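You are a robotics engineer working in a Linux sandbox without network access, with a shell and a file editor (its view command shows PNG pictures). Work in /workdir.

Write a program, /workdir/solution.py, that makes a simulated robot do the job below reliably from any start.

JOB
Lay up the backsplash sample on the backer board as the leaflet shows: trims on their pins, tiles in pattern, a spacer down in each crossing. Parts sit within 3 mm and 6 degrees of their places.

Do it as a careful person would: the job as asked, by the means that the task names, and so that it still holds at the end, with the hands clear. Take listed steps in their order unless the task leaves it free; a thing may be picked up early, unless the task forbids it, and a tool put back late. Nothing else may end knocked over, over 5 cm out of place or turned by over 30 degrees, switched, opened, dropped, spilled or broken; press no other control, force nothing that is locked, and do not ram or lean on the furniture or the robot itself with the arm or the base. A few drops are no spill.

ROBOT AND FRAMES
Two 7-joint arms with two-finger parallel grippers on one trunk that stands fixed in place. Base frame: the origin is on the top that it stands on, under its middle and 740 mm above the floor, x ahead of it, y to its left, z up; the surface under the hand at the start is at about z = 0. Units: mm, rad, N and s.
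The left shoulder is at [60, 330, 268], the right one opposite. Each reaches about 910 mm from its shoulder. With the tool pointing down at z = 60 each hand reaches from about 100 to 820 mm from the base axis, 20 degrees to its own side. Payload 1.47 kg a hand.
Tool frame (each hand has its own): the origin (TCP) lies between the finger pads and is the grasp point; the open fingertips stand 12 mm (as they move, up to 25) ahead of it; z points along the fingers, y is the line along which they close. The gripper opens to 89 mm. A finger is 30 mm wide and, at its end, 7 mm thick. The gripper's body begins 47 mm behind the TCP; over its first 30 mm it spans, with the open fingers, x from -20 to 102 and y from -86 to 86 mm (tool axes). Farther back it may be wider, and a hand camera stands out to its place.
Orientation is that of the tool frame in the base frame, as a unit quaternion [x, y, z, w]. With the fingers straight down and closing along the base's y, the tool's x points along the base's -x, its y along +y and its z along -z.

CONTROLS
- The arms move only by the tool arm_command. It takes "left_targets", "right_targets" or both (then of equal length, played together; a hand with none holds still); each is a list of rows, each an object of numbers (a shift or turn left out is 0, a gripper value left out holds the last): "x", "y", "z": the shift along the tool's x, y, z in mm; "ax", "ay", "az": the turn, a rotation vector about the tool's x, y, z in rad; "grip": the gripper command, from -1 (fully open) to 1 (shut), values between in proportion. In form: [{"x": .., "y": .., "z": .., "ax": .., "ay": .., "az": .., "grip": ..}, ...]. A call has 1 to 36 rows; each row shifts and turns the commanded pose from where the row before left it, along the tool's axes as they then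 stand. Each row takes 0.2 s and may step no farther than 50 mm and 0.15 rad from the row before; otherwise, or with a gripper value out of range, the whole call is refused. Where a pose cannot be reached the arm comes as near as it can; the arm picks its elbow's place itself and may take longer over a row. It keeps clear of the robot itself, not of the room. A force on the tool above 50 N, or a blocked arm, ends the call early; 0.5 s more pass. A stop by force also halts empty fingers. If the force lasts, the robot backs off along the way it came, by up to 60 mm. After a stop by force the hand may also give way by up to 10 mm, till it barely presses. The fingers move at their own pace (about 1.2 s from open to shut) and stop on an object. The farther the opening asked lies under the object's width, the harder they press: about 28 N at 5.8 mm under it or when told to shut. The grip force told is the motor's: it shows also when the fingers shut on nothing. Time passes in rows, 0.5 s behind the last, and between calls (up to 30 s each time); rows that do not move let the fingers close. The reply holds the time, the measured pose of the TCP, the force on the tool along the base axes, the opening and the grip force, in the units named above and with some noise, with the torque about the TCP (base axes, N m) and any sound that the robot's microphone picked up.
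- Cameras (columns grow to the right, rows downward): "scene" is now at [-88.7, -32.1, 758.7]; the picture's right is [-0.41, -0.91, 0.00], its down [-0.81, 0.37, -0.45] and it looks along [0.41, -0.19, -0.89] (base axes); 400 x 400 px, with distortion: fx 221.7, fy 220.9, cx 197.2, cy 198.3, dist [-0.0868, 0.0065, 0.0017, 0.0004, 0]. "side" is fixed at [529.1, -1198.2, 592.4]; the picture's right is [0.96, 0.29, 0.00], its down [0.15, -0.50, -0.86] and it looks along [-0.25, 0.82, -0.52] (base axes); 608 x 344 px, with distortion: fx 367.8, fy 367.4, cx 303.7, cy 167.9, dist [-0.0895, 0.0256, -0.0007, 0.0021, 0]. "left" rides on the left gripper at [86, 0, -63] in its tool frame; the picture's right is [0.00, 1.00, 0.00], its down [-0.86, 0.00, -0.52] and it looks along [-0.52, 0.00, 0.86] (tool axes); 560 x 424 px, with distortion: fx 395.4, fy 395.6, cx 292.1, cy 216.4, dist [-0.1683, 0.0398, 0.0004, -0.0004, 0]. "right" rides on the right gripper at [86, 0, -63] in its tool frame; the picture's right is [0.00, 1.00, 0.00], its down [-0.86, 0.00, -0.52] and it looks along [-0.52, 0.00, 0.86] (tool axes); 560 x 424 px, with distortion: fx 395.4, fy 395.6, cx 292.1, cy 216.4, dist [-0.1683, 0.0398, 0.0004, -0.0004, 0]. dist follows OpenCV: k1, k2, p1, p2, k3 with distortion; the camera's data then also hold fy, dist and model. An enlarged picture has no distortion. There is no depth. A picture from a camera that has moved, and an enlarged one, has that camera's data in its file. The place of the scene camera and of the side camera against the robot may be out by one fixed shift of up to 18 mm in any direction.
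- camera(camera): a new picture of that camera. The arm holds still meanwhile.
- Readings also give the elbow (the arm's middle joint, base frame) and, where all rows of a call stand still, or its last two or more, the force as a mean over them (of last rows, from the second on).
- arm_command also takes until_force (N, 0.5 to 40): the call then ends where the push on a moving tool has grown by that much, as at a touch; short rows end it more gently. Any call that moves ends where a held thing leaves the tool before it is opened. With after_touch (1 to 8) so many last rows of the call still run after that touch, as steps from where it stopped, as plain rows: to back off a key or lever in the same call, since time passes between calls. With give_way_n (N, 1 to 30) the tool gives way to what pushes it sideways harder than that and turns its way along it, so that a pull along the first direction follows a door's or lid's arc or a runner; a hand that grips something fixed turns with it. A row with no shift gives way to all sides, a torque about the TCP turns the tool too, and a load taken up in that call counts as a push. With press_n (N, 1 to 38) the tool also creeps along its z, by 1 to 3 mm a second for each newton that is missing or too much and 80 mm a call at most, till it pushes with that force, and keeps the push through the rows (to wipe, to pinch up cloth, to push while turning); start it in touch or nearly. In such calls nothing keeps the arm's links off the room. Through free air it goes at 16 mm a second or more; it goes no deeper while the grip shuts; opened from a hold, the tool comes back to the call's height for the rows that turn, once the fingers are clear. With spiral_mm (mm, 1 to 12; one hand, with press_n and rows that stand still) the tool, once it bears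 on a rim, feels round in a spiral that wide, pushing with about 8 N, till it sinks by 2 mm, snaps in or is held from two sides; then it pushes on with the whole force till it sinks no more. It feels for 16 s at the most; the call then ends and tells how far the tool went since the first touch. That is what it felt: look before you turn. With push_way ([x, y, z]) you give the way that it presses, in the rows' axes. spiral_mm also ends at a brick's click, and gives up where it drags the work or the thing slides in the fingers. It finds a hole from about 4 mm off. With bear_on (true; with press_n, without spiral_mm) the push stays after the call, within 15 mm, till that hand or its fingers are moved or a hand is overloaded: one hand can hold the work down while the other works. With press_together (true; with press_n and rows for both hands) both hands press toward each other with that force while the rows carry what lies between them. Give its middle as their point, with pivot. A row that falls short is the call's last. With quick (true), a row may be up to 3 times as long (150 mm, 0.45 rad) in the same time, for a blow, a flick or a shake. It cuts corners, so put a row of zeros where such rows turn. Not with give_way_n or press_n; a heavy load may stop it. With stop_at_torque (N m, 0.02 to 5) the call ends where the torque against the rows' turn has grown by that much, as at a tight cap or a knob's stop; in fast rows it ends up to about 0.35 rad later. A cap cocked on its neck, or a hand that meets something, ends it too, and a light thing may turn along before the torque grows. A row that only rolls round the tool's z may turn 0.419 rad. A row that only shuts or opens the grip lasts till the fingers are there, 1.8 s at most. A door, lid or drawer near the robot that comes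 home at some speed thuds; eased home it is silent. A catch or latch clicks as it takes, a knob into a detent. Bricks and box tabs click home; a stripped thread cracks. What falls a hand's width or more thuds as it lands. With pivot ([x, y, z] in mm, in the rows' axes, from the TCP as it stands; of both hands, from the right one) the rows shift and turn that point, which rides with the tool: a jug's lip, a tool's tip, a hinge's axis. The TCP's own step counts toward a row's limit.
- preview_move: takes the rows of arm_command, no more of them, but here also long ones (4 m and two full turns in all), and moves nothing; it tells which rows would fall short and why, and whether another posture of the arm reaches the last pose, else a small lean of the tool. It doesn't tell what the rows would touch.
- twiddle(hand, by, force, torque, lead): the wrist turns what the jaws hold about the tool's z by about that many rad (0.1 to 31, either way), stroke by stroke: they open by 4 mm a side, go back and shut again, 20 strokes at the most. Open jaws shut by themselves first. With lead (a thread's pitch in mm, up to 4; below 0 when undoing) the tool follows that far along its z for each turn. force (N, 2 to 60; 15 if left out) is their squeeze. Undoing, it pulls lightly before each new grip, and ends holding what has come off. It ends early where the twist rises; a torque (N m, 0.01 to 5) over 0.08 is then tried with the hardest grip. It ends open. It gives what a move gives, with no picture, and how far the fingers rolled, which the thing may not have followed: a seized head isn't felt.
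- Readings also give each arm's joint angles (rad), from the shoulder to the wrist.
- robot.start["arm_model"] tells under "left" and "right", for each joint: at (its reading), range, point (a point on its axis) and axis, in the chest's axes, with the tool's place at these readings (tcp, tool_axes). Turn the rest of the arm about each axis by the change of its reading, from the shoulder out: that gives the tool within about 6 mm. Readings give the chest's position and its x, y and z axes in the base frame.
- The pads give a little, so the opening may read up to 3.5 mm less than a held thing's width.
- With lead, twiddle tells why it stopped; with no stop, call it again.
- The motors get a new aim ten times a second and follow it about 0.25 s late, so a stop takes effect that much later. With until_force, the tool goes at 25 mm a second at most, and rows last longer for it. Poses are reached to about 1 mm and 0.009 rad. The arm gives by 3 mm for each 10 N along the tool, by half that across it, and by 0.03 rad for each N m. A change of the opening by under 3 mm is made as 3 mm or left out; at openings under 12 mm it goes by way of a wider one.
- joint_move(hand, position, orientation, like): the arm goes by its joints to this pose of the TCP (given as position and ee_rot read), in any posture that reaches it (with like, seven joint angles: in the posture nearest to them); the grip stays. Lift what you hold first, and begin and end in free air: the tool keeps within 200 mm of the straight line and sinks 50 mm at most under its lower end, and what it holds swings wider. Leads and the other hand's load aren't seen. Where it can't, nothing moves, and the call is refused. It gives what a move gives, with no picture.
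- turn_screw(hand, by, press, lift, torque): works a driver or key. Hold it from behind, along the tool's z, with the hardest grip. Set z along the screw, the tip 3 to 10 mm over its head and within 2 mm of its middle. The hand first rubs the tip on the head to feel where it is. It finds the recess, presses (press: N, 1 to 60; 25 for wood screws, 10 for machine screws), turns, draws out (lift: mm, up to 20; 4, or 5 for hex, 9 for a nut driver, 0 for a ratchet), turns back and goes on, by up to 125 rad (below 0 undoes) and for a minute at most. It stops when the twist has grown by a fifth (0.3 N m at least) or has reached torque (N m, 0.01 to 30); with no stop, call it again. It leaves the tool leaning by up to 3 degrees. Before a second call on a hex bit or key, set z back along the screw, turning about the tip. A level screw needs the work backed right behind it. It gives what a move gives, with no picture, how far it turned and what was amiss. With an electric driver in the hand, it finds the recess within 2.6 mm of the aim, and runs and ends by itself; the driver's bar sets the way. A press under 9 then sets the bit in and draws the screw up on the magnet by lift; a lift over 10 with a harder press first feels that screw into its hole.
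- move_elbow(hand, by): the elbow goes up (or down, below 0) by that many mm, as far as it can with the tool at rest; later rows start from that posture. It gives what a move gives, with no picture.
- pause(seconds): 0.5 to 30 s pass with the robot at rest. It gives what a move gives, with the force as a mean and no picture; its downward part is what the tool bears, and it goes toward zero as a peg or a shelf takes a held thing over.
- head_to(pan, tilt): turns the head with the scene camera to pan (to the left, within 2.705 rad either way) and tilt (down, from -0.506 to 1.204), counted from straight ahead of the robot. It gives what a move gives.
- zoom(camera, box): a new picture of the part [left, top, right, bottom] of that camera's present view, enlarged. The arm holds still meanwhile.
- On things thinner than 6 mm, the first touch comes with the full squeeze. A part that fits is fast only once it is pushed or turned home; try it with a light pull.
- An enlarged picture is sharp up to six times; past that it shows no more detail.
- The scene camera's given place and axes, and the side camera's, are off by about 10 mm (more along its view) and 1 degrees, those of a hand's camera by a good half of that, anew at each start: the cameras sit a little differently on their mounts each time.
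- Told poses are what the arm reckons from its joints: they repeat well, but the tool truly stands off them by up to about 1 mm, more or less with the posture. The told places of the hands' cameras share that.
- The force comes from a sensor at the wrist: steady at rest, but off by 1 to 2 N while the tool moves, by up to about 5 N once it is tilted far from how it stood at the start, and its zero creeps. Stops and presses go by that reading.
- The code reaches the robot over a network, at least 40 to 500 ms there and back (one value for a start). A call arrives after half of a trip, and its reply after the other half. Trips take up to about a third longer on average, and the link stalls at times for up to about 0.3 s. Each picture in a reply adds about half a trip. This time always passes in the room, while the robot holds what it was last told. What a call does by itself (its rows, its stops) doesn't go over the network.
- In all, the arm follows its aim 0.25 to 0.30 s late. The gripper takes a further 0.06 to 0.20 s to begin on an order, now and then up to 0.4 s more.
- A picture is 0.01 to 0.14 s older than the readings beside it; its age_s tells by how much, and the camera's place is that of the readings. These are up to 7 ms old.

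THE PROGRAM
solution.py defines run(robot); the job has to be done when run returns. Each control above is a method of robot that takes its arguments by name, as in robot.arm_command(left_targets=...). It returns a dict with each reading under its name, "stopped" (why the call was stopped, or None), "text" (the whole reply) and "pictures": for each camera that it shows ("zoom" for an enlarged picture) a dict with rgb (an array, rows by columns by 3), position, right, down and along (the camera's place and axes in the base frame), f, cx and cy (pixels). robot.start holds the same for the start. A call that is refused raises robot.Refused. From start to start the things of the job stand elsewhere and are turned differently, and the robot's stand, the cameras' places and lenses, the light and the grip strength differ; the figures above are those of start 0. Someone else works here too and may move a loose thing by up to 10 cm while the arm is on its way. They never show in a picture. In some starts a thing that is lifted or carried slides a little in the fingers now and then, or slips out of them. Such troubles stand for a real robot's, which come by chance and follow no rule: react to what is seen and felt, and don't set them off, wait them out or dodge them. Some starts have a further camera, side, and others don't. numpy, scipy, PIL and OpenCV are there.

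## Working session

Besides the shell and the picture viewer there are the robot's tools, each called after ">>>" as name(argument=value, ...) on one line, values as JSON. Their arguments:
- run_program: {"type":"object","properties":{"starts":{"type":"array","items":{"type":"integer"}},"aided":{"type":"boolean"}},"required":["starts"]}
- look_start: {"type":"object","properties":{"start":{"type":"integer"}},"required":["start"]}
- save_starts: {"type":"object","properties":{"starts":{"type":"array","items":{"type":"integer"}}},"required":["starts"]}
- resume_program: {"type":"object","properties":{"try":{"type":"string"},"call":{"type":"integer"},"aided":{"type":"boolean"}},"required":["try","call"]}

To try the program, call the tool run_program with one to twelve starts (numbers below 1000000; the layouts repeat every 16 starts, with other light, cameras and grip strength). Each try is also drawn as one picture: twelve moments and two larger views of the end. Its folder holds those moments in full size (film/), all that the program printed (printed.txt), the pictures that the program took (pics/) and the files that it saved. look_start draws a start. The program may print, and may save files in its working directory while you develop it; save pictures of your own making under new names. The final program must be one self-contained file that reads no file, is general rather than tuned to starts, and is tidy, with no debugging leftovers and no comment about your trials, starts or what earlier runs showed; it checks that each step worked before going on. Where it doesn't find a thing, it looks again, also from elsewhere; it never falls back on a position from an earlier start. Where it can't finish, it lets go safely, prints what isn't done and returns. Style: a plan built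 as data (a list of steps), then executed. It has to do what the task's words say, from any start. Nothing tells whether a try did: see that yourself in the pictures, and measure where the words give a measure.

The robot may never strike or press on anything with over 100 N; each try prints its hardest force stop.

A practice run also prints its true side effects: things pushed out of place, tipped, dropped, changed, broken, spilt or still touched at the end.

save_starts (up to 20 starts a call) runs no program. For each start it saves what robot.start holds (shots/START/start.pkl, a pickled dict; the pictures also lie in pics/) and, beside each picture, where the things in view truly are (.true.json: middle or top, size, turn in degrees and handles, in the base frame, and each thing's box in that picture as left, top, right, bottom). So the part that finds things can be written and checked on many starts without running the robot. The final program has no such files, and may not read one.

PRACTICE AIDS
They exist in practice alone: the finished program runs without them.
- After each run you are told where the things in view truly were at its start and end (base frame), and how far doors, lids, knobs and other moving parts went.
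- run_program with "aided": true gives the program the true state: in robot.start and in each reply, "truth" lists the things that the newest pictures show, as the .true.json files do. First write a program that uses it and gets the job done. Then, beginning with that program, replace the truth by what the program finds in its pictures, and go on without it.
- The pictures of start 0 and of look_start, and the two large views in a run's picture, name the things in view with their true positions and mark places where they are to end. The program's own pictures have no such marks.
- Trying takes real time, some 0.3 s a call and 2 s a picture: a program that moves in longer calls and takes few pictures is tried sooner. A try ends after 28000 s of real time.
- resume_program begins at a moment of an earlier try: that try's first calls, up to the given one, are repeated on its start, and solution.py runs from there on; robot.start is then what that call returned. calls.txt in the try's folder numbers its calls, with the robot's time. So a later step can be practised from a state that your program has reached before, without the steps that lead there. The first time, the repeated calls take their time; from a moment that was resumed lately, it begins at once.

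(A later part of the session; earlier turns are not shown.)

```bash
cd /workdir && cat src/p6_bench.py
```

```text
# ---------------------------------------------------------------------------- knowing the bench

SURVEY_HEIGHT = 315.0
REACH = 910.0               # parts are looked for up to this far from the arms' bases
LYING_FLAT = spread(8, 8, 0.5, 0.2, 0.2, 8)
PROPPED_UP = spread(8, 8, 3, 5, 4, 8)


class Bench(Mover):
    """Finds the board, the leaflet and the loose parts, and keeps track of them."""

    def __init__(self, robot):
        super().__init__(robot)
        self.board = None
        self.leaflet = None
        self.loose = []
        self.laid = {}              # step: its part's pose in the board's frame
        self.viewpoints = []
        self.cells = None           # points all over the bench round the board
        self.is_table = None        # at which of them the table's wood has been seen
        self.is_surveyed = False

    def low_things(self, but=None):
        solids = [part.solid for part in self.loose if part is not but]
        return solids + self.board_solids(self.board) if self.board is not None else solids

    def board_solids(self, board):
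        laid = [step.kind.body.at(board @ at) for step, at in self.laid.items()]
        return [SLAB.at(board), BATTEN.at(board), *laid]

    def spacer_solids(self):
        laid = [SPACER.body.at(self.board @ at) for step, at in self.laid.items() if step.kind is SPACER]
        return laid + [part.solid for part in self.loose if part.kind.is_spacer]

    def on_board(self, part):
        return SLAB.at(self.board).distance(apply(at_height(level(part.at), 1), part.kind.footprint(-3))).min() == 0

    @staticmethod
    def ground(points, solids):
        """The height of the highest of the solids under each point."""
        middle = points.mean(axis=0)
        reach = norm(points - middle).max() + 40
        return np.max([np.zeros(len(points)),
                       *(solid.top(points) for solid in solids if solid.distance(middle) < reach)], axis=0)

    def resting(self, kind, at, solids):
        """The pose in which a part comes to rest at this place, on the table and the solids."""
        spots = kind.footprint(-2)
        heights = self.ground(apply(level(at), spots), solids)
        if np.ptp(heights) < 1:
            return at_height(level(at), heights.max())
        rise_x, rise_y, z = linprog((0, 0, 1), -(spots + (0, 0, 1)), -heights, bounds=(None, None)).x
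        return at_height(level(at), z) @ twist([0, 0, 0, *np.arctan([rise_y, -rise_x]), 0])

    def screens(self):
        """The tall things that stand in the way of a view."""
        solids = [*HEAD_POST, *(arm.column_shape for arm in self.arms)]
        return solids if self.leaflet is None else [*solids, LEAFLET_SHAPE.at(self.leaflet)]

    # Choosing views.

    def look_at(self, points, height, weights=None, arm=None, yaw=None):
        """Take a picture, from a place not used before, that shows as many of the points as can be."""
        weights = np.ones(len(points)) if weights is None else weights
        points, weights = points[weights > 0], weights[weights > 0]
        yaws = np.arange(12) * PI / 6 if yaw is None else yaw + np.array([-0.6, -0.3, 0, 0.3, 0.6])
        lows, highs = points.min(axis=0) - 250, points.max(axis=0) + 250
        places = lattice(*(np.arange(lows[k], highs[k], height / 6 + 10) for k in (0, 1)), yaws)
        radii = [norm(places[:, :2] - each.base) for each in ([arm] if arm else self.arms)]
        places = places[np.any([(radius > 230) & (radius < 740 - height / 3.3) for radius in radii], axis=0)]
        places = places[places[:, 0] > -80]
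        for used_by, used in self.viewpoints:
            if arm in (None, used_by) and abs(used[2, 3] - height) < 40:
                places = places[(norm(places[:, :2] - used[:2, 3]) > 70)
                                | (np.abs(wrap(places[:, 2] - heading(used))) > 0.7)]
        ahead = np.stack([np.cos(places[:, 2]), np.sin(places[:, 2])], axis=1)
        aside, eyes, drop = ahead[:, ::-1] * (-1, 1), places[:, :2] + 86 * ahead, height + 64
        back = ((eyes * ahead).sum(axis=1)[:, None] - ahead @ points[:, :2].T) / drop
        side = np.abs((eyes * aside).sum(axis=1)[:, None] - aside @ points[:, :2].T) / drop
        worth = np.clip(np.minimum(np.minimum(back * 10, (1 - back) * 6), (0.58 + 0.3 * back - side) * 6), 0, 1)
        routes = []
        for k in np.argsort(worth @ weights)[::-1][:250]:
            hidden = np.any([solid.hides((*eyes[k], drop), points) for solid in self.screens()], axis=0)
            tool = pose(*places[k, :2], height, places[k, 2]) @ FINGERS_DOWN
            routes.append(Route([tool], WIDEST, -(worth[k] * ~hidden) @ weights, arm))
        best = min((route.cost for route in routes), default=0)
        route = self.enter([replace(route, cost=-12 * route.cost / best) for route in routes if route.cost < 0])
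        if route is None:
            return None
        self.viewpoints.append((route.arm, route.stops[0]))
        return route.arm.picture()

    def sweep(self, points, height, weights=None, most=16):
        """Pictures from one place after another till all the points have been seen."""
        weights = np.ones(len(points)) if weights is None else weights.copy()
        for _ in range(most):
            picture = self.look_at(points, height, weights) if weights.max() > 0.05 else None
            if picture is None:
                return
            yield picture
            shown = [picture.shows(points + shift, self.screens()) & (norm(points - picture.eye) < 1.5 * picture.eye[2])
                     for shift in lattice((-25, 25), (-25, 25), (0,))]
            weights *= np.where(np.all(shown, axis=0), 0, np.where(np.any(shown, axis=0), 0.3, 0.93))

    # The board.

    def spot_board(self, picture):
        """The board's rough pose in a picture and how sure that is."""
        view = TopView(picture, BOARD_TOP, 5, self.screens())
        grey = has_hue(view.tones, ((-0.14, 0.11), (-0.14, 0.13))) & view.valid
        seeds = cv2.blur((grey | ~view.valid).astype(np.float32), (31, 31)) > (0.0 if self.laid else 0.8)
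        seeds &= cv2.blur(grey.astype(np.float32), (61, 61)) > 0.1
        found = view.scan(BOARD_PROBES, NOT_WOOD, seeds, np.arange(0, 2 * PI, 0.05), 0.45)
        return found[0] if found else (None, 0)

    def board_points(self, board):
        return apply(board, lattice(np.linspace(-215, 215, 11), np.linspace(-145, 145, 7), (BOARD_TOP,)))

    def find_board(self):
        front = lattice(np.arange(100, 701, 50), np.arange(-600, 601, 50), (0,))
        weights = np.exp(-(norm(front - (330, 0, 0)) / 500) ** 2)
        for picture in itertools.chain(self.sweep(front, SAFE_HEIGHT, weights), self.sweep(front, SAFE_HEIGHT)):
            board, sureness = self.spot_board(picture)
            for _ in range(2):
                if board is not None and sureness < 0.8:
                    picture = self.look_at(self.board_points(board), SAFE_HEIGHT)
                    board, sureness = self.spot_board(picture) if picture else (None, 0)
            if sureness > (0.58 if self.laid else 0.72):
                self.board = board
                return
        raise Setback("the board was not found")

    def fit_board(self, picture, guess, spreads, reach, covers=()):
        """Fit the board together with the parts that are laid on it."""
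        bodies, sketch = self.board_solids(np.eye(4)), BOARD_SKETCH
        for body in bodies[2:]:
            sketch = sketch[body.distance(sketch[:, 0]) > 4.5]
        sketch = np.concatenate([sketch] + [placed_sketch(at, laid.kind.model.sketch)
                                            for laid, at in self.laid.items() if laid.kind is not SPACER])
        solids = [*self.screens(), *(solid.grown(3) for solid in (*covers, *(p.solid for p in self.loose)))]
        return picture.fit(Model(sketch, bodies), guess, spreads, reach, solids, pivot=picture.tool)

    def locate_board(self, picture, guess, spreads, reach):
        """Fit the board from a rough guess, and from others round it if that does not agree well."""
        fits = []
        for shift in sorted(lattice(*[(-1.3 * reach, 0, 1.3 * reach)] * 2, (0,)), key=norm):
            fit = self.fit_board(picture, pose(*shift) @ guess, spreads, reach)
            fits.append(self.fit_board(picture, fit.at, spreads, reach / 2) if fit.support < 0.85 else fit)
            if fits[-1].support > 0.85:
                break
        return max(fits, key=lambda each: each.merit)

    def calibrate(self, arm, views):
        """Work out from pictures of the board how the hand's camera sits, and where the board is."""
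        def errors(change):
            board = self.board @ pose(change[6], change[7], 0, change[8])
            return np.concatenate([picture.errors(match, board, picture.told @ twist(own) @ twist(change[:6]))
                                   for (picture, match), own in zip(views, change[9:].reshape(-1, 6))])

        spreads = np.concatenate([spread(6, 6, 8, 0.6, 0.6, 0.6), (15, 15, 0.05),
                                  *[spread(0.5, 0.5, 0.5, 0.08, 0.08, 0.08)] * len(views)])
        change = settle(errors, spreads, 20)
        arm.mount, arm.board = twist(change[:6]), self.board @ pose(change[6], change[7], 0, change[8])

    def learn_camera(self, arm, views, height, yaws):
        """Add views of the board to an arm's calibration.  Gives their pictures."""
        pictures = []
        for yaw in yaws:
            picture = self.look_at(self.board_points(self.board), height, arm=arm, yaw=yaw)
            if picture is None:
                continue
            pictures.append(picture)
            guess = self.board if arm.board is None else arm.board
            loose = spread(8, 8, 6, 0.8, 0.8, 1.5) / (1 if len(views) < 2 else 2)
            fit = self.locate_board(picture, guess, loose, 16 if len(views) < 2 else 10)
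            if fit.hits < 100 or fit.support < 0.7:
                continue
            face = apply(fit.at, lattice(np.linspace(-170, 170, 25), np.linspace(-80, 100, 13), (BOARD_TOP,)))
            face = face[picture.shows(face, self.screens())]
            if not views and len(face):
                arm.grey = arm.grey + np.median(picture.tones(face), axis=0)
            views.append((picture, fit.match))
            self.calibrate(arm, views)
        return pictures

    def register(self, picture, covers=()):
        """The board's pose as this very picture shows it."""
        fit = self.fit_board(picture, picture.arm.board, spread(1.2, 1.2, 0.8, 0.25, 0.25, 0.4), 3.5, covers)
        if fit.support < 0.4 and fit.match.in_view > 25:
            raise Setback("the board is not where it was")
        return fit.at

    def refind_board(self):
        """Follow the board to where it has been moved, and see whether the leaflet has moved too."""
        before = self.board
        self.find_board()
        self.board = turned_like(self.board, before, PI)
        for height, reach in ((SAFE_HEIGHT, 16), (160, 6)):
            self.add_to_worktop(self.board_points(self.board))
            picture = self.look_at(self.board_points(self.board), height)
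            fit = picture and self.locate_board(picture, self.board, spread(8, 8, 1, 0.2, 0.2, 3), reach)
            if not fit or fit.support < 0.55:
                self.board = before
                raise Setback("the board was not found again")
            self.board = at_height(level(fit.at), 0)
        for arm in self.arms:
            arm.board = self.board @ inverse(before) @ arm.board
        self.find_leaflet(self.active, [])

    # The leaflet.

    def find_leaflet(self, arm, pictures):
        """Find the card's lower edge behind the board; from then on the hands may go low."""
        behind = apply(self.board, lattice(np.arange(-340, 341, 40), (170, 210, 250), (0,)))
        yaws = heading(self.board) + np.arange(-0.4, 0.41, 0.02)
        more = (self.look_at(behind, SAFE_HEIGHT, arm=arm) for _ in range(8))
        fits = []
        for picture in filter(None, itertools.chain(pictures, more)):
            view = TopView(picture, 3, 4, self.screens())
            local = apply(inverse(self.board), view.points)
            seeds = (np.abs(local[..., 0]) < 260) & (np.abs(local[..., 1] - 250) < 110)
            for guess, _ in view.scan(LEAFLET_PROBES, NOT_WOOD, seeds, yaws, 0.5)[:1]:
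                fit = picture.fit(CARD_MODEL, guess, spread(10, 5, 0.3, 0.1, 0.1, 2), 14, self.screens())
                corners = picture.shows(apply(fit.at, lattice((-225, 225), (0,), (0,))), self.screens())
                fits.append((fit.merit * (1 + corners.sum()), fit.at))
                behind = apply(fit.at, lattice(np.linspace(-260, 260, 9), (-30, 30), (0,)))
            if fits and fits[-1][0] > 125:
                break
        if not fits:
            raise Setback("the leaflet was not found")
        self.leaflet = max(fits, key=lambda entry: entry[0])[1]
        self.tall = [*HEAD_POST, CARD.at(self.leaflet), CARD_FOOT.at(self.leaflet)]
        self.add_to_worktop(self.board_points(self.board))

    # The loose parts.

    def surroundings(self, kind, guess):
        """The board and the parts other than the one of this kind at the guess; the latter also by themselves."""
        others = [part for part in self.loose if not part.may_be(kind, guess)]
        others += [Part(step.kind, self.board @ at) for step, at in self.laid.items()]
        return [solid.at(self.board) for solid in (SLAB, BATTEN, *PINS)] + [part.solid for part in others], others

    def sound_fit(self, picture, kind, guess, starts, spreads, known, pinning=3):
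        """The best fit from the starts that is well seen, rests on something and has the kind's colour."""
        solids, others = self.surroundings(kind, guess)
        screens = self.screens() + solids
        twins = [part.solid.grown(1.5).as_backdrop() for part in others if part.kind.upright is kind.upright]
        sight = apply(guess, (0, 0, kind.height)) - picture.eye
        starts = [pose(*sight[:2] * (start - guess)[2, 3] / sight[2]) @ start for start in starts]
        for fit in sorted((picture.fit(kind.model, start, spreads, 7, screens + twins) for start in starts),
                          key=lambda each: abs((each.at - guess)[2, 3]) - each.merit):
            if fit.hits < 18 or fit.pinning < pinning or fit.support < (0.55 if fit.at[2, 3] < 1.5 or known else 0.65):
                continue
            underside = apply(fit.at, kind.footprint(-3))
            sunk = (self.ground(underside, self.board_solids(self.board)) - underside[:, 2]).max()
            afloat = (underside[:, 2] - self.ground(underside, solids)).min()
            if (sunk < (11 if kind is SPACER else 4) and afloat < 4 and tilt(fit.at) < 0.7
                    and (known and kind is not WHITE or self.has_colour(picture, kind, fit.at, screens, known))):
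                return fit
        return None

    def propped_poses(self, kind, guess):
        """Poses in which a part near a guessed place may lean on what is round it."""
        solids = self.surroundings(kind, guess)[0]
        if tilt(guess) > 0.02:
            yield guess
        if np.ptp(self.ground(apply(level(guess), kind.footprint(15)), solids)) > 1:
            rest = self.resting(kind, guess, solids)
            yield rest
            for roll, pitch in ((0.25, 0), (0.5, 0), (0, 0.15), (0.25, 0.15), (0.25, -0.15)):
                middle = at_height(level(guess), max(np.sin([abs(pitch), roll]) @ kind.body.half[:2], rest[2, 3]))
                yield from (middle @ twist([0, 0, 0, side * roll, side * pitch, 0]) for side in (-1, 1))

    def measure_lying(self, picture, kind, guess, known):
        """A part that lies flat near a guess, and how well it shows."""
        def fit_from(changes, **demands):
            starts = [at_height(level(guess), floor) @ change for floor in floors for change in changes]
            return self.sound_fit(picture, kind, guess, starts, LYING_FLAT, known, **demands)

        heights = self.ground(apply(level(guess), kind.footprint(-2)), self.surroundings(kind, guess)[0]).round()
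        floors = {heights.min(), np.median(heights)} if kind.is_spacer else {heights.min()}
        if kind.is_spacer:
            fit = fit_from([pose(yaw=yaw) for yaw in np.arange(0, kind.symmetry, PI / (10 if kind is SPACER else 6))])
        elif known and kind is FALLEN[TRIM]:            # from close above, nothing tells of a shift along it
            fit = fit_from([pose()], pinning=0)
        else:
            fit = fit_from([pose()])
            if fit is None or fit.pinning < 8:          # its ends or sides may lie out of reach
                span = 108 if known and kind is TRIM else 36
                fit = fit_from([pose(y=-9), pose(y=9), *(pose(x) for x in range(-span, span + 1, 12))])
        if fit is None:
            return None, -1
        return Part(kind, at_height(level(fit.at), min(floors, key=lambda z: abs(z - fit.at[2, 3])))), fit.support

    def measure_propped(self, picture, kind, guess, known):
        """A part that leans on something near a guess, and how well it shows."""
        starts = [] if kind.is_spacer else self.propped_poses(kind, guess)
        fit = self.sound_fit(picture, kind, guess, starts, PROPPED_UP, known)
        return (Part(kind, fit.at), fit.support) if fit else (None, -1)

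    def measure(self, picture, kind, guess, known):
        """The loose part near a guess, or None.  It counts as fallen or propped only where that clearly shows."""
        kinds = [kind.upright, *(fallen for upright, fallen in FALLEN.items() if upright is kind.upright)]
        best, support = None, -1
        for way, each in itertools.product((self.measure_lying, self.measure_propped), kinds):
            if support < 0.88:
                part, shown = way(picture, each, guess, known)
                if shown > support + 0.12:
                    best, support = part, shown
        return best and replace(best, seen_from=norm(best.at[:3, 3] - picture.eye))

    @staticmethod
    def has_colour(picture, kind, at, solids, known):
        face = apply(at, kind.footprint(-4, kind.height - 14 * kind.is_spacer))
        shown = picture.shows(face, solids)
        if shown.mean() < (0.1 if known else 0.4):
            return False
        tones = picture.tones(face[shown])
        if kind is WHITE:       # the board has its hue, but is darker
            return has_hue(tones, kind.hue).mean() > 0.6 and (at[2, 3] < 1.5 or tones.mean() > 0.2)
        return has_hue(tones, kind.hue).mean() > 0.25

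    def guesses(self, picture):
        """Kinds and rough poses of what looks like parts: on the table, and of lacking kinds on the board."""
        for z, kinds in ((0, KINDS), (15, self.lacking() if self.is_surveyed else ())):
            view = kinds and TopView(picture, z + 10, 2.0, self.screens())
            for kind in kinds:
                for guess in view.guesses(kind):
                    place = guess[:3, 3]
                    from_board = SLAB.at(self.board).distance(place)
                    wanted = from_board < 40 if z else from_board > 0 and norm(self.cells - place).min() < 30
                    if wanted and norm(place - picture.eye) < 1.7 * picture.eye[2]:
                        yield kind, at_height(guess, z + 10 - kind.height if kind is not SPACER else z)

    def is_laid(self, kind, at):
        return any(step.kind.has_shape_of(kind) and apart(at, self.board @ laid) < (18 if step.kind is kind else 8)
                   for step, laid in self.laid.items())

    def note(self, picture, wanted=None):
        """Bring the list of loose parts up to date with a picture, which has to show the wanted part."""
        shown = picture.shows(self.cells, self.screens() + self.board_solids(self.board))
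        self.is_table |= shown & has_hue(picture.tones(self.cells), WOOD_HUE)
        found = []
        for kind, guess in itertools.chain([(wanted.kind, wanted.at)] if wanted else [], self.guesses(picture)):
            if self.is_laid(kind, guess) or any(apart(guess, part.at) < 10 for part in found):
                continue
            fresh = self.measure(picture, kind, guess, wanted is not None and guess is wanted.at)
            if fresh and not (self.is_laid(kind, fresh.at)
                              or any(apart(fresh.at, part.at) < 14 or part.may_be(kind, fresh.at) for part in found)):
                found.append(fresh)
        kind = wanted and wanted.kind
        for part in list(self.loose):
            fresh = [each for each in found if part.may_be(each.kind, each.at)]
            if fresh:
                self.merge(part, fresh[0], part is wanted)
                found.remove(fresh[0])
            elif part is wanted or self.is_gone(picture, part):
                self.loose.remove(part)
        for part in found:
            if not self.on_board(part) or part.kind.upright in self.lacking():
                self.loose.append(part)
                self.add_to_worktop(apply(part.at, part.kind.footprint(0)))
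        if wanted and (wanted not in self.loose or wanted.kind is not kind):
            raise Setback(f"the {kind.name} is not where it was")

    @staticmethod
    def merge(part, fresh, wanted):
        if fresh.kind is GREEN or fresh.seen_from < 220:        # a glint can make green look white from afar
            part.kind = fresh.kind
        is_news = wanted or fresh.seen_from < 1.15 * part.seen_from or apart(fresh.at, part.at) > 5
        if is_news and fresh.kind.fallen_from is part.kind.fallen_from:
            part.at, part.seen_from = turned_like(fresh.at, part.at, part.kind.symmetry), fresh.seen_from

    def is_gone(self, picture, part):
        """Whether the picture has a good view of a part's place, and the part is not there."""
        points = apply(part.at, part.kind.footprint(3, part.kind.height))
        near = norm(part.at[:3, 3] - picture.eye) < min(max(1.1 * part.seen_from, 230), 1.4 * picture.eye[2])
        return (near and picture.shows(points, self.screens() + self.low_things(part)).mean() > 0.9
                and self.measure(picture, part.kind, part.at, False) is None)

    def open_steps(self):
        return [step for step in PLAN if step not in self.laid]

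    def lacking(self):
        needed = [step.kind for step in self.open_steps()]
        have = [part.kind.upright for part in self.loose]
        return [kind for kind in KINDS if have.count(kind) < needed.count(kind)]

    def search(self, kinds, near=None):
        """Look over the bench, first round a place if one is given, till no part of these kinds is lacking."""
        free = np.min([solid.distance(self.cells) for solid in (*self.screens(), SLAB.at(self.board))], axis=0) > 0
        weights = free * np.exp(-(norm(self.cells - self.board[:3, 3]) / 550) ** 2)
        sweeps = [self.sweep(self.cells, height, weights) for height in (SURVEY_HEIGHT, 0.7 * SURVEY_HEIGHT)]
        if near is not None:
            self.viewpoints = []
            around = lattice(np.arange(-120, 121, 30), np.arange(-120, 121, 30), (0,))
            sweeps.insert(0, self.sweep(around[norm(around) < 125] + (*near[:2], 0), 200, most=3))
        pictures = itertools.chain(*sweeps)
        while set(self.lacking()) & set(kinds):
            picture = next(pictures, None)
            if picture is None:
                return
            self.note(picture)

    def survey(self):
        for arm in self.arms:
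            self.withdraw(arm, SAFE_HEIGHT)
        for arm in sorted(self.arms, key=lambda each: -abs(each.polar(each.tool)[1])):
            self.park(arm)
        self.find_board()
        cells = apply(self.board, lattice(np.arange(-600, 601, 40), np.arange(-440, 441, 40), (0,)))
        self.cells = cells[np.min([norm(cells[:, :2] - arm.base) for arm in self.arms], axis=0) < REACH]
        self.is_table = np.zeros(len(self.cells), bool)
        pictures = []
        for arm in sorted(self.arms, key=lambda each: each.polar(self.board)[0]):
            views, outward = [], arm.polar(self.board)[1]
            pictures += self.learn_camera(arm, views, SAFE_HEIGHT, outward + np.array([-1.6, 1.6]))
            if self.leaflet is None:
                self.board = self.board if arm.board is None else arm.board
                self.find_leaflet(arm, list(pictures))
            for height in (160, 230, 160):
                pictures += self.learn_camera(arm, views, height, outward + np.array([2.4, 0.8, -0.8, -2.4]))
                if len(views) > 3:
                    break
            else:
                raise Setback(f"the {arm.side} camera could not be calibrated")
        for picture in pictures:
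            self.note(picture)
        self.search(KINDS)
        self.is_surveyed = True
```

```bash
cd /workdir && cat dev/build.py dev/hook.py dev/state.py dev/replay.py dev/ed.py; cat dev/locked_eval.py; ls dev
```

```text
import glob,sys
src=''.join(open(f).read() for f in sorted(glob.glob('/workdir/src/p*.py')))
open('/workdir/main.py','w').write(src)
if len(sys.argv)>1 and sys.argv[1]=='final': open('/workdir/solution.py','w').write(src)
elif len(sys.argv)>1: open('/workdir/solution.py','w').write(src+''.join(open(f'/workdir/dev/{h}.py').read() for h in sys.argv[1:]))


# ---- development hooks (not part of the final program)
import pickle as _pickle, time as _time, traceback as _tb, functools as _ft
np.set_printoptions(precision=2, suppress=True, linewidth=220)
_LOG = open('log.txt', 'w', buffering=1)
_S = dict(t=0, n=0, job=None, calls=0)
def _log(*a):
    print(f"[{_S['t']:6.1f} c{_S['calls']}]", *a, file=_LOG)
def _p(T):
    if T is None: return 'None'
    u = np.degrees(untwist(inverse(level(T)) @ T @ (FINGERS_DOWN if T[2, 2] < 0 else np.eye(4)))[3:5])
    return f"({T[0,3]:.1f},{T[1,3]:.1f},{T[2,3]:.1f} y{np.degrees(heading(T)):.1f}" + (f" tilt{u[0]:.1f},{u[1]:.1f})" if np.abs(u).max() > 0.45 else ")")
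class _Robot:
    def __init__(s, r): s._r = r; s.start = r.start; s.Refused = r.Refused
    def __getattr__(s, name):
        f = getattr(s._r, name)
        def call(**kw):
            _S['calls'] += 1
            try: r = f(**kw)
            except s.Refused as e:
                _log('REFUSED', name, str(e)[:250]); raise
            _S['t'] = r.get('t', _S['t'])
            if name == 'preview_move':
                if 'fall short' in r['text']: _log('PREVIEW', r['text'][:400].replace('\n', ' '))
            elif name in ('camera', 'zoom'): _S['last'] = r
            else:
                h = kw.get('hand') or ('left' if 'left_targets' in kw else 'right')
                T = frame_of(r[h + '_position'], Rotation.from_quat(r[h + '_ee_rot']).as_matrix().T)
                extra = {k: v for k, v in kw.items() if k in ('until_force', 'press_n', 'spiral_mm')}
                if name == 'joint_move': extra = 'dq %.2f' % np.abs(np.array(kw['like']) - r[h + '_joint angles']).max()
                snd = [l for l in r['text'].split('\n') if any(w in l.lower() for w in ('sound', 'thud', 'click', 'crack', 'heard'))]
                _log('   .', name[:5], h[0], len(kw.get(h + '_targets', [])), _p(T), 'w', r[h + '_width'], 'F', r[h + '_ft_force'], 'q', np.round(r[h + '_joint angles'], 2).tolist(), extra or '', ('STOP ' + str(r['stopped'])) if r['stopped'] else '', snd or '')
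            return r
        return call
def _wrap(cls, name, show):
    f = getattr(cls, name)
    @_ft.wraps(f)
    def g(self, *a, **k):
        t = _time.process_time()
        r = f(self, *a, **k)
        try:
            m = show(self, r, *a, **k)
            if m is not None: _log(name, m, '[cpu %.2f]' % (_time.process_time() - t))
        except Exception as e: _log(name, 'logfail', repr(e))
        return r
    setattr(cls, name, g)
def _save_picture(arm, pic):
    _S['n'] += 1; pic.n = _S['n']; j = _S['job']
    shot = dict(_S['last']['pictures'][arm.side]); ok, png = cv2.imencode('.png', shot.pop('rgb'))
    state = dict(n=pic.n, t=_S['t'], side=arm.side, shot=shot, png=png, tool=arm.tool, opening=arm.opening, mount=arm.mount, grey=arm.grey, armboard=arm.board, angles=arm.angles,
                 board=j.board, leaflet=j.leaflet, loose=[(p.kind.name, p.at, p.seen_from) for p in j.loose], laid={s.name: a for s, a in j.laid.items()}, truth=_S['last'].get('truth'), worktop=j.worktop and j.worktop.points)
    with open('pics.pkl', 'ab') as f: _pickle.dump(state, f)
    return f"#{pic.n} {arm.side}"
_wrap(Arm, 'picture', _save_picture)
_wrap(Bench, 'spot_board', lambda s, r, pic: f"#{pic.n} {_p(r[0])} {r[1]:.2f}")
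_wrap(Bench, 'fit_board', lambda s, r, pic, guess, *a, **k: f"#{pic.n} hits {r.hits}/{r.match.in_view} pin{r.pinning} d {untwist(inverse(pic.tool) @ r.at @ inverse(guess) @ pic.tool) * (1, 1, 1, 57.3, 57.3, 57.3)}")
_wrap(Bench, 'calibrate', lambda s, r, arm, views: f"{arm.side} {untwist(arm.mount) * (1, 1, 1, 57.3, 57.3, 57.3)} board {_p(arm.board)} res {[round(float(np.median(np.abs(p.errors(m, arm.board)))), 2) for p, m in views]}")
_wrap(Bench, 'find_leaflet', lambda s, r, arm, pics: _p(inverse(s.board) @ s.leaflet))
_wrap(Bench, 'note', lambda s, r, pic, w=None: (f'wanted {_p(w.at)} ' if w else '') + f"#{pic.n} " + ' '.join(f"{k.name[:5]}:{sum(p.kind is k for p in s.loose)}" for k in KINDS))
_wrap(Bench, 'survey', lambda s, r: '\n' + '\n'.join(f"        {p.kind.name} {_p(p.at)} from {p.seen_from:.0f}" for p in s.loose))
_wrap(Mover, 'enter', lambda s, r, routes: f"{len(routes)} routes -> " + (f"{r.arm.side} cost {r.cost:.1f} " + ' '.join(_p(t) for t in r.stops) if r else 'NONE'))
_wrap(Mover, 'travel', lambda s, r, arm, q, goal: None if r else f"FAILED {arm.side} {_p(goal)} {q}")
_init = Bench.__init__
def _init2(self, robot):
    _S['job'] = self; _init(self, robot)
Bench.__init__ = _init2
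_sb = Setback.__init__
def _sb2(self, *a):
    _sb(self, *a); _log('SETBACK', *a)
Setback.__init__ = _sb2


def _restore(job, run, n):
    out = []
    with open(f'/workdir/runs/{run}/pics.pkl', 'rb') as f:
        while True:
            try: s = _pickle.load(f)
            except Exception: break
            if s['n'] <= n: out.append(s)
    for arm in job.arms:
        s = [x for x in out if x['side'] == arm.side][-1]
        arm.mount, arm.grey, arm.board = s['mount'], s['grey'], s['armboard']
    s = out[-1]
    job.board, job.leaflet = s['board'], s['leaflet']
    job.tall += [CARD.at(job.leaflet), CARD_FOOT.at(job.leaflet)]
    job.cells = apply(job.board, lattice(np.arange(-600, 601, 40), np.arange(-440, 441, 40), (0,)))
    job.add_to_worktop(s['worktop'])
    job.is_table = (job.cells[:, 0] > -60) & (job.off_worktop(job.cells) < 0)
    K = {k.name: k for k in (*KINDS, *FALLEN.values())}; S = {t.name: t for t in PLAN}
    job.loose = [Part(K[n], at, d) for n, at, d in s['loose']]; job.laid = {S[n]: at for n, at in s['laid'].items()}
    job.active = job.arms[s['side'] == 'right']; job.is_surveyed = True
"""Helpers to load a clean run's pictures with the calibration of a logged run of the same start."""
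import sys; sys.path.insert(0,'/workdir/dev')
from util import *
def shot_of(run,n,arm,opening):
    f=glob.glob(f'/workdir/runs/{run}/pics/{n:03d}_*.json')[0]; j=json.load(open(f))
    shot={k:(np.array(v) if isinstance(v,list) else v) for k,v in j.items()}; shot['rgb']=cv2.imread(f[:-4]+'png')[...,::-1].copy()
    al,dn,y=shot['along'],shot['down'],shot['right']
    x=unit(-0.856*dn-0.517*al); z=unit(-0.517*dn+0.856*al)
    arm.tool=frame_of(shot['position']-86*x+63*z,[x,y,z]); arm.opening=opening
    return Picture(shot,arm)
def sub(f,a,b,n=1):
    import glob
    f=glob.glob(f'/workdir/src/{f}*')[0] if '/' not in f else f
    s=open(f).read(); assert s.count(a)>=1,(f,a); assert n==0 or s.count(a)==1,('many',f,a); open(f,'w').write(s.replace(a,b))
def block(f,start,end,new):
    """replace from the text start up to (not including) the text end"""
    import glob
    f=glob.glob(f'/workdir/src/{f}*')[0] if '/' not in f else f
    s=open(f).read(); i=s.index(start); j=s.index(end,i+1) if end else len(s); open(f,'w').write(s[:i]+new+s[j:])
"""Fits of tiles beside spacers in the look-over pictures of logged runs."""
import sys,re,os; sys.path.insert(0,'/workdir/dev')
from util import *
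from multiprocessing import Pool
cv2.setNumThreads(1)
def one(d):
    out=[]
    for s in load(d):
        if not any('spacer' in n for n in s['laid']): continue
        z=s['tool'][2,3]
        if not (160<z<180): continue
        b,pic=restore(s)
        try: board=b.register(pic)
        except Setback: continue
        for step,at in b.laid.items():
            if not b.is_locked(step): continue
            fit=b.fit_on_board(pic,step.kind,at,board,but=step)
            now=inverse(board)@fit.at
            out.append((d[-12:],s['n'],step.name,fit.hits,fit.match.in_view,fit.pinning,*(now-step.place)[:2,3],np.degrees(wrap(heading(now),PI)),*(at-step.place)[:2,3],np.degrees(wrap(heading(at),PI)),sum('spacer' in n for n in s['laid'])))
    return out
runs=[d for p in sys.argv[1:] for d in sorted(glob.glob(f'/workdir/runs/{p}_*')) if os.path.exists(d+'/pics.pkl')]
with Pool(2) as p: R=sum(p.map(one,runs,1),[])
pickle.dump(R,open('/tmp/locked.pkl','wb')); print(len(runs),len(R))
L
R
S
base.py
before.py
build.py
bundle0.py
cam.py
dragtest.py
drops.py
ed.py
edge.py
elbow.py
ends.py
events.py
fallen.py
first.py
hand_eval.py
holds.py
hook.py
job.py
kin0.py
links.py
links2.py
locked_eval.py
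lost.py
note_eval.py
only_survey.py
place_stats.py
plan_test.py
probe.py
probe2.py
prop_data.py
reg_eval.py
replay.py
sheet.py
show.py
sim.py
state.py
survey_eval.py
t1.py
t3.py
t_kin.py
t_start.py
trims.py
util.py
vis_eval.py
```

```bash
cd /workdir && cat dev/job.py dev/util.py dev/L dev/R dev/drops.py; ls runs | tail -30; cat src/p3_vision.py
```

```text
def _truth(j, kindname=None, near=None):
    t = _S['last'].get('truth')
    if not t or near is None: return ''
    b = [x for x in t if x['name'] != 'backer board']
    if not b: return ''
    x = min(b, key=lambda x: norm(np.array(x['centre'][:2]) - near[:2, 3]))
    return f" TRUE {x['centre']} y{x['yaw']} t{x['tilt']}"
def _fit(f): return f"{f.hits}/{f.match.in_view} pin{f.pinning}"
_pf = Picture.fit
def _pf2(self, *a, **k):
    r = _pf(self, *a, **k); _S.setdefault('fits', []).append(r); _S['fits'] = _S['fits'][-50:]; return r
Picture.fit = _pf2
def _best(at): return next((_fit(f) for f in _S['fits'][::-1] if f.at is at), _fit(_S['fits'][-1]))
_wrap(Handler, 'in_hand', lambda s, r, pic: f"#{pic.n} hold {_p(s.held.hold)} {_best(r)}")
_wrap(Handler, 'pick_up', lambda s, r, route: f"{route.part.kind.name} {_p(route.part.at)} hold {_p(route.hold)} w {route.arm.opening}" + _truth(s, near=route.part.at))
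_wrap(Job, 'line_up', lambda s, r, place: f"goal {_p(r)} from {_p(s.held.arm.tool)}")
_wrap(Arm, 'feel_down', lambda s, r, by, force, **k: f"by {by:.1f} short {r:.1f}")
_wrap(Job, 'gauge', lambda s, r, pic, part, **k: f"#{pic.n} {part.kind.name} {_p(r[0])} {_fit(_S['fits'][-1])}" + _truth(s, near=part.at))
_wrap(Handler, 'move_aside', lambda s, r, *a: f"-> {r}")
_drag = Handler.drag
def _drag2(route):
    _log('drag', route.part.kind.name, (route.stops[2] - route.stops[1])[:2, 3] @ _S['job'].board[:2, :2], _p(route.stops[1])); _drag(route)
Handler.drag = staticmethod(_drag2)
_wrap(Handler, 'drag_clear', lambda s, r, *a: f"-> {r}")
_wrap(Job, 'lay', lambda s, r, step: f"===== {step.name}: {_p(s.laid[step])} misfit {s.misfit(step, s.laid[step]):.2f}")
_wrap(Job, 'doubtful_steps', lambda s, r: f"DOUBT {[x.name for x in r]}")
_wrap(Bench, 'refind_board', lambda s, r: f"REFOUND {_p(s.board)}")
_wrap(Job, 'finish', lambda s, r, step, *a: f"----- {step.name}")
_wrap(Bench, 'measure', lambda s, r, pic, kind, guess, known: f"ODD #{pic.n} {r.kind.name} {_p(r.at)}" if r and (r.kind.fallen_from or tilt(r.at) > 0.02 or r.at[2, 3] > 1 and not known) else None)
_run = run
def run(robot):
    try: _run(_Robot(robot))
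    except Exception: _log(_tb.format_exc()); print(_tb.format_exc()[-600:])
    print(_S['t'], _S['n'], 'cpu %.0f' % _time.process_time(), 'setbacks', open('log.txt').read().count('SETBACK'))
import sys,pickle,time,json,glob; sys.path[:0]=['/workdir','/workdir/dev']
from main import *
import main
from sheet import sheet
np.set_printoptions(precision=2,suppress=True,linewidth=220)
def P(T):
    if T is None: return 'None'
    return f"({T[0,3]:.1f},{T[1,3]:.1f},{T[2,3]:.1f} y{np.degrees(heading(T)):.1f})"
class FakeRobot:
    def __init__(s,n): s.start=pickle.load(open(f'/workdir/shots/{n}/start.pkl','rb'))
def draw(pic,items,scale=1.0,base=None):
    im=cv2.resize(pic.rgb,None,fx=scale,fy=scale,interpolation=cv2.INTER_CUBIC) if base is None else base
    for it,col in items:
        if isinstance(it,Solid):
            sk=outline(it,(0,0,0),2); f=np.einsum('nfk,nk->nf',sk[:,2:4],pic.eye-sk[:,0])>0
            px=pic.pixels(sk[f[:,0]!=f[:,1],0])
        elif isinstance(it,Fit):
            for p in it.match.pixels: cv2.circle(im,tuple(np.rint(((p+.5)*scale-.5)*4).astype(int)),3,(255,255,0),-1,cv2.LINE_AA,2)
            px=pic.pixels(apply(it.at,it.match.points))
        else: px=pic.pixels(it)
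        for p in px: cv2.circle(im,tuple(np.rint(((p+.5)*scale-.5)*4).astype(int)),3,col,-1,cv2.LINE_AA,2)
    return im
def load(run):
    d=glob.glob(f'/workdir/runs/{run}*')[0] if not run.startswith('/') else run
    out=[]
    with open(d+'/pics.pkl','rb') as f:
        while True:
            try: out.append(pickle.load(f))
            except (EOFError,pickle.UnpicklingError): break
    return out
def restore(s,cls=None,calib=None):
    b=(cls or getattr(main,'Job',Bench))(FakeRobot(0))
    arm=b.arms[s['side']=='right']
    c=calib or s
    arm.tool,arm.opening,arm.mount,arm.grey,arm.board=s['tool'],s['opening'],c['mount'],c['grey'],c['armboard']
    arm.aim=arm.tool; arm.angles=s['angles']
    b.board,b.leaflet=c['board'],c['leaflet']
    if b.leaflet is not None: b.tall+=[CARD.at(b.leaflet),CARD_FOOT.at(b.leaflet)]
    if b.board is not None:
        b.cells=apply(b.board,lattice(np.arange(-600,601,40),np.arange(-440,441,40),(0,))); b.is_table=np.zeros(len(b.cells),bool)
    K={k.name:k for k in (*KINDS,*FALLEN.values())}; S={t.name:t for t in PLAN}
    S.update({f'row {t.name[-1]}, {t.name[:-9]}':t for t in PLAN})
    b.loose=[Part(K[n],at,d) for n,at,d in s['loose']]; b.laid={S[n]:at for n,at in s['laid'].items()}
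    if s.get('worktop') is not None: b.add_to_worktop(s['worktop'])
    elif b.leaflet is not None:
        b.add_to_worktop(b.board_points(b.board))
        for p in b.loose: b.add_to_worktop(apply(p.at,p.kind.footprint(0)))
    b.active=arm; b.is_surveyed=bool(b.laid) or s["n"]>19
    pic=Picture(dict(s['shot'],rgb=cv2.imdecode(s['png'],1)),arm); pic.n=s['n']
    return b,pic
#!/bin/bash
# usage: L run [from-time] [to-time] ; hides plain calls unless V=1
f=$(ls -d /workdir/runs/$1*|head -1)/log.txt
awk -v a=${2:-0} -v b=${3:-99999} '{t=substr($0,2,6)+0; if($0~/^\[/) on=(t>=a&&t<=b); if(on) print}' $f | { if [ -z "$V" ]; then grep -v '^\[[^]]*\]    \. ' ; else cat; fi; } | sed -e 's/ \[cpu 0\.[0-9]*\]//' -e 's/ q \[[^]]*\]//' -e 's/  */ /g' | cut -c1-${W:-170}
#!/bin/bash
# R prefix : short report of a batch
cd /workdir
for r in runs/$1_*; do echo "== $r $(grep -ac 'c[0-9]*\] drag ' $r/log.txt) drags"; grep -a "SETBACK\|DOUBT.*'\|PREVIEW\|FAILED\|move_aside -> T\|REFUSED\|REFOUND\|Traceback\|INJECT" $r/log.txt | cut -c1-${W:-130} | head -${N:-16}; grep -a "=====" $r/log.txt | sed 's/.*misfit //; s/ .*//' | tr '\n' ' '; echo; done


_carry = Handler.carry
def _carry2(self):
    rng = _S.setdefault('rng', np.random.default_rng(int(abs(self.board[0, 3]) * 1000)))
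    route = self.held
    if rng.random() < (0.2 if route.part.kind.is_spacer else 0.33) and not route.part.kind.fallen_from:
        path = [*route.legs[LIFT], *route.legs[CARRY], *route.legs[HOVER]]
        k = min(int(len(path) * rng.random() ** 0.4 * 1.08), len(path) - 1)
        route.arm.go(*path[:k + 1]); _log('INJECT drop', route.part.kind.name, _p(inverse(self.board) @ route.arm.tool))
        route.arm.set_opening(route.part.kind.width + 10); route.arm.set_opening(route.part.kind.width - 7)
        self.check_hold()
        raise Setback('dropped, but still held')
    _carry(self)
Handler.carry = _carry2
038_start332
038_start333
038_start334
038_start335
038_start337
038_start339
038_start341
038_start357
039_start600
039_start601
039_start602
039_start603
039_start604
039_start605
039_start606
039_start607
039_start608
039_start609
039_start610
039_start611
040_start602
040_start608
040_start612
040_start613
040_start614
040_start615
040_start618
040_start624
040_start626
040_start640
# -------------------------------------------------------------------------------------- vision

def spread(x, y, z, roll, pitch, yaw):
    """How far a guessed pose may be out, in mm and degrees."""
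    return np.array([x, y, z, *np.radians([roll, pitch, yaw])])


def settle(errors, spreads, scale):
    """Robust least squares for changes that are expected to be within spreads of zero."""
    change = np.zeros(len(spreads))
    steps = np.eye(len(spreads)) * 1e-3
    for _ in range(4):
        now = errors(change * spreads)
        slope = np.array([errors((change + step) * spreads) - now for step in steps]).T * 1e3
        move = np.zeros(len(spreads))
        for _ in range(4):
            weighted = slope.T / (1 + ((now + slope @ move) / scale) ** 2) ** 2
            move = -np.linalg.solve(weighted @ slope + np.eye(len(spreads)), weighted @ now + change)
        change += move
        if np.abs(slope @ move).max(initial=0) < 0.5:
            break
    return change * spreads


def strongest(profiles, is_line, offsets, expected, reaches, least):
    """Where each profile falls (or, for a line, peaks) most within reach; not a number if nowhere."""
    response = np.where(is_line[:, None], -gaussian_filter1d(profiles, 2.2, order=2) * 20,
                        -gaussian_filter1d(profiles, 2.0, order=1) * 7)
    before, peak, after = response[:, :-2], response[:, 1:-1], response[:, 2:]
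    distance = np.abs(offsets[1:-1] - np.reshape(expected, (-1, 1))) / reaches[:, None]
    merit = np.minimum(peak, 1.2) * (1 - 0.4 * distance)
    merit *= (peak > least) & (peak >= before) & (peak > after) & (distance <= 1)
    best = np.arange(len(merit)), merit.argmax(axis=1)
    bend = np.minimum(before[best] - 2 * peak[best] + after[best], -1e-9)
    return np.where(merit[best] > 0, offsets[1:-1][best[1]] + 0.25 * (before[best] - after[best]) / bend, np.nan)


@dataclass
class Match:
    """The marks of a sketch that were found in a picture."""
    points: np.ndarray
    pixels: np.ndarray
    normals: np.ndarray
    in_view: int


@dataclass
class Fit:
    at: np.ndarray
    match: Match
    hits: int
    pinning: int                # the hits that would tell of a shift in the way that shows least

    @property
    def support(self):
        return self.hits / max(self.match.in_view, 1)

    @property
    def merit(self):
        return 2 * self.hits - self.match.in_view


class Picture:
    """A hand camera's picture, with what is needed to measure in it."""

    def __init__(self, shot, arm):
        self.arm = arm
        self.rgb = shot["rgb"]
        self.told = frame_of(shot["position"], [shot["right"], shot["down"], shot["along"]])
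        self.focal = np.array([shot["f"], shot.get("fy", shot["f"])])
        self.centre = np.array([shot["cx"], shot["cy"]])
        self.lens = shot.get("dist", np.zeros(5))
        self.tool = arm.tool
        self.fingers = [finger.at(arm.tool) for finger in finger_shapes(arm.opening)]
        self.logs = np.log(self.rgb.astype(np.float32) + 3)

    @property
    def camera(self):
        return self.told @ self.arm.mount

    @property
    def eye(self):
        return self.camera[:3, 3]

    def pixels(self, points, camera=None):
        local = apply(inverse(self.camera if camera is None else camera), points)
        depth = np.maximum(local[..., 2], 1e-3)
        x, y = np.clip(local[..., 0] / depth, -1.3, 1.3), np.clip(local[..., 1] / depth, -1.3, 1.3)
        k1, k2, p1, p2, k3 = self.lens
        r2 = x * x + y * y
        gain = 1 + r2 * (k1 + r2 * (k2 + r2 * k3))
        bent = [x * gain + 2 * p1 * x * y + p2 * (r2 + 2 * x * x),
                y * gain + 2 * p2 * x * y + p1 * (r2 + 2 * y * y)]
        return np.stack(bent, axis=-1) * self.focal + self.centre

    def shows(self, points, solids=()):
        pixels, eye = self.pixels(points), self.eye
        shown = ((pixels > 4) & (pixels < np.array(self.rgb.shape[1::-1]) - 5)).all(axis=-1)
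        for solid in (*self.fingers, *solids):
            shown[shown] = ~solid.hides(eye, points[shown])
        return shown

    def sample(self, pixels):
        pixels = pixels.astype(np.float32)
        return cv2.remap(self.logs, pixels[..., 0], pixels[..., 1], cv2.INTER_LINEAR,
                         borderMode=cv2.BORDER_REPLICATE)

    def tones(self, points):
        """The logarithms of the colours at the points, counted from the board's grey."""
        return self.sample(self.pixels(points)[None])[0] - self.arm.grey

    def match(self, model, at, reach, solids):
        """Look for the model's visible marks within reach of where they are expected."""
        marks, eye = placed_sketch(at, model.sketch), self.eye
        facing = np.einsum("nfk,nk->nf", marks[:, 2:4], eye - marks[:, 0]) > 0
        keep = facing[:, 0] != facing[:, 1]
        keep[keep] = self.shows(marks[keep, 0], solids)
        for body in model.bodies:
            keep[keep] = ~body.at(at).hides(eye, marks[keep, 0])
        if not keep.any():
            return Match(np.zeros((0, 3)), np.zeros((0, 2)), np.zeros((0, 2)), 0)
        points, ways, first, second, tints = marks[keep].transpose(1, 0, 2)
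        is_line = norm(first + second) < 1e-6
        outward = unit(np.cross(ways, points - eye))
        outward *= np.where(((first + second) * outward).sum(axis=1) < 0, -1, 1)[:, None]
        pixels = self.pixels(points)
        along = unit(self.pixels(points + 0.1 * ways) - pixels)
        normals = along[:, ::-1] * (-1, 1)
        per_mm = ((self.pixels(points + 0.1 * outward) - pixels) * normals).sum(axis=1) * 10
        normals *= np.sign(per_mm)[:, None]
        reaches = np.clip(reach * np.abs(per_mm), 1.5, 40)
        offsets = np.arange(-np.ceil(reaches.max()) - 4, np.ceil(reaches.max()) + 4.1, 0.5)
        across = pixels[:, None] + normals[:, None] * offsets[:, None]
        slide = along[:, None] * np.where(is_line, 1.6, 0.5)[:, None, None]
        colours = np.mean([self.sample(across + k * slide) for k in range(-2, 3)], axis=0)
        # Edges are picked in the logarithms, which do not mind the light, and placed in plain colours,
        # where blur favours neither side.
        rough = strongest(np.einsum("nsk,nk->ns", colours, tints), is_line, offsets, 0, reaches, 0.28)
        rows = np.flatnonzero(np.isfinite(rough))
        middle = colours[rows, np.searchsorted(offsets, rough[rows])]
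        plain = np.einsum("nsk,nk->ns", np.exp(colours[rows] - middle[:, None]), tints[rows])
        fine = strongest(plain, is_line[rows], offsets, rough[rows], np.full(len(rows), 2.0), 0.1)
        found = pixels[rows] + normals[rows] * np.where(np.isfinite(fine), fine, rough[rows])[:, None]
        return Match(model.sketch[keep, 0][rows], found, normals[rows], len(points))

    def errors(self, match, at, camera=None):
        return ((self.pixels(apply(at, match.points), camera) - match.pixels) * match.normals).sum(axis=1)

    def fit(self, model, guess, spreads, reach, solids=(), pivot=None):
        """The pose near the guess at which the model agrees best with the picture.

        The spreads hold in the axes of the pivot, which is the thing's own frame if left out.
        """
        pivot = guess if pivot is None else pivot
        rest = inverse(pivot) @ guess
        per_mm = self.focal[0] / norm(guess[:3, 3] - self.eye)
        at = guess
        for width in (reach, reach / 2, reach / 4, 1.0):
            match = self.match(model, at, max(width, 1.0), solids)
            change = settle(lambda c: self.errors(match, pivot @ twist(c) @ rest),
                            spreads, max(1.2, width * per_mm))
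            at = pivot @ twist(change) @ rest
        hit, *shifted = [np.abs(self.errors(match, at @ shift)) < max(1.4, 0.5 * per_mm)
                         for shift in (pose(), pose(x=3), pose(y=3))]
        return Fit(at, match, hit.sum(), min((hit & ~still).sum() for still in shifted))


def has_hue(tones, hue):
    (least_red, most_red), (least_yellow, most_yellow) = hue
    red, yellow = tones[..., 0] - tones[..., 1], tones[..., 1] - tones[..., 2]
    return (red > least_red) & (red < most_red) & (yellow > least_yellow) & (yellow < most_yellow)


class TopView:
    """A picture as seen from straight above, on the plane z, in cells of the given size."""

    def __init__(self, picture, z, cell, solids):
        eye, way = picture.eye, picture.camera[:3, 2]
        half = 1.15 * (eye[2] - z)
        middle = eye + way * (z - eye[2]) / way[2]
        steps = np.arange(-half, half, cell)
        self.cell = cell
        self.points = middle + np.stack(np.meshgrid(steps, steps, [0.0], indexing="ij"), axis=-1)[:, :, 0]
        self.valid = picture.shows(self.points, solids)
        self.tones = cv2.GaussianBlur(picture.sample(picture.pixels(self.points)), (0, 0), 0.8)
        self.tones -= picture.arm.grey

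    def scan(self, probes, tint, seeds, yaws, least):
        """Poses, best first, at which the tint falls between the probes' points, with their scores."""
        margin = int(norm(probes).max() / self.cell) + 2
        values = np.pad(np.where(self.valid, self.tones @ tint, np.nan), margin, constant_values=np.nan)
        stride, values = values.shape[1], values.ravel().astype(np.float32)
        cells = np.argwhere(seeds)
        cells = cells[cells.sum(axis=1) % 2 == 0]
        if not len(cells):
            return []
        starts = ((cells + margin) @ (stride, 1))[:, None]
        scores = []
        for yaw in yaws:
            offsets = np.rint(probes @ pose(yaw=yaw)[:2, :2].T / self.cell).astype(int) @ (stride, 1)
            fall = np.clip(values[starts + offsets[:, 0]] - values[starts + offsets[:, 1]], 0, 1)
            scores.append(np.where(np.isnan(fall), 0.15, fall).mean(axis=1))
        best_yaw, scores = np.argmax(scores, axis=0), np.max(scores, axis=0)
        points, found = self.points[cells[:, 0], cells[:, 1]], []
        while scores.max() > least:
            best = scores.argmax()
            at = pose(*points[best, :2], 0, yaws[best_yaw[best]])
            found.append((at, scores[best]))
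            scores[(np.abs(apply(inverse(at), points)[:, :2]) < np.abs(probes).max(axis=(0, 1))).all(axis=1)] = 0
        return found

    def guesses(self, kind):
        """Rough poses of the parts of a kind."""
        coloured = (has_hue(self.tones, kind.hue) & self.valid).astype(np.uint8)
        if kind.probes is not None:
            window = round(30 / self.cell)
            seeds = cv2.blur(coloured.astype(np.float32), (window, window)) > 0.3
            yaws = np.arange(0, PI, 3.6 / kind.body.half[0])
            return [at for at, _ in self.scan(kind.probes, kind.tint, seeds, yaws, 0.52)]
        count, labels = cv2.connectedComponents(coloured)
        blobs = [self.points[labels == label] for label in range(1, count)]
        return [pose(*blob.mean(axis=0)[:2]) for blob in blobs if 180 < len(blob) * self.cell ** 2 < 2200]
```

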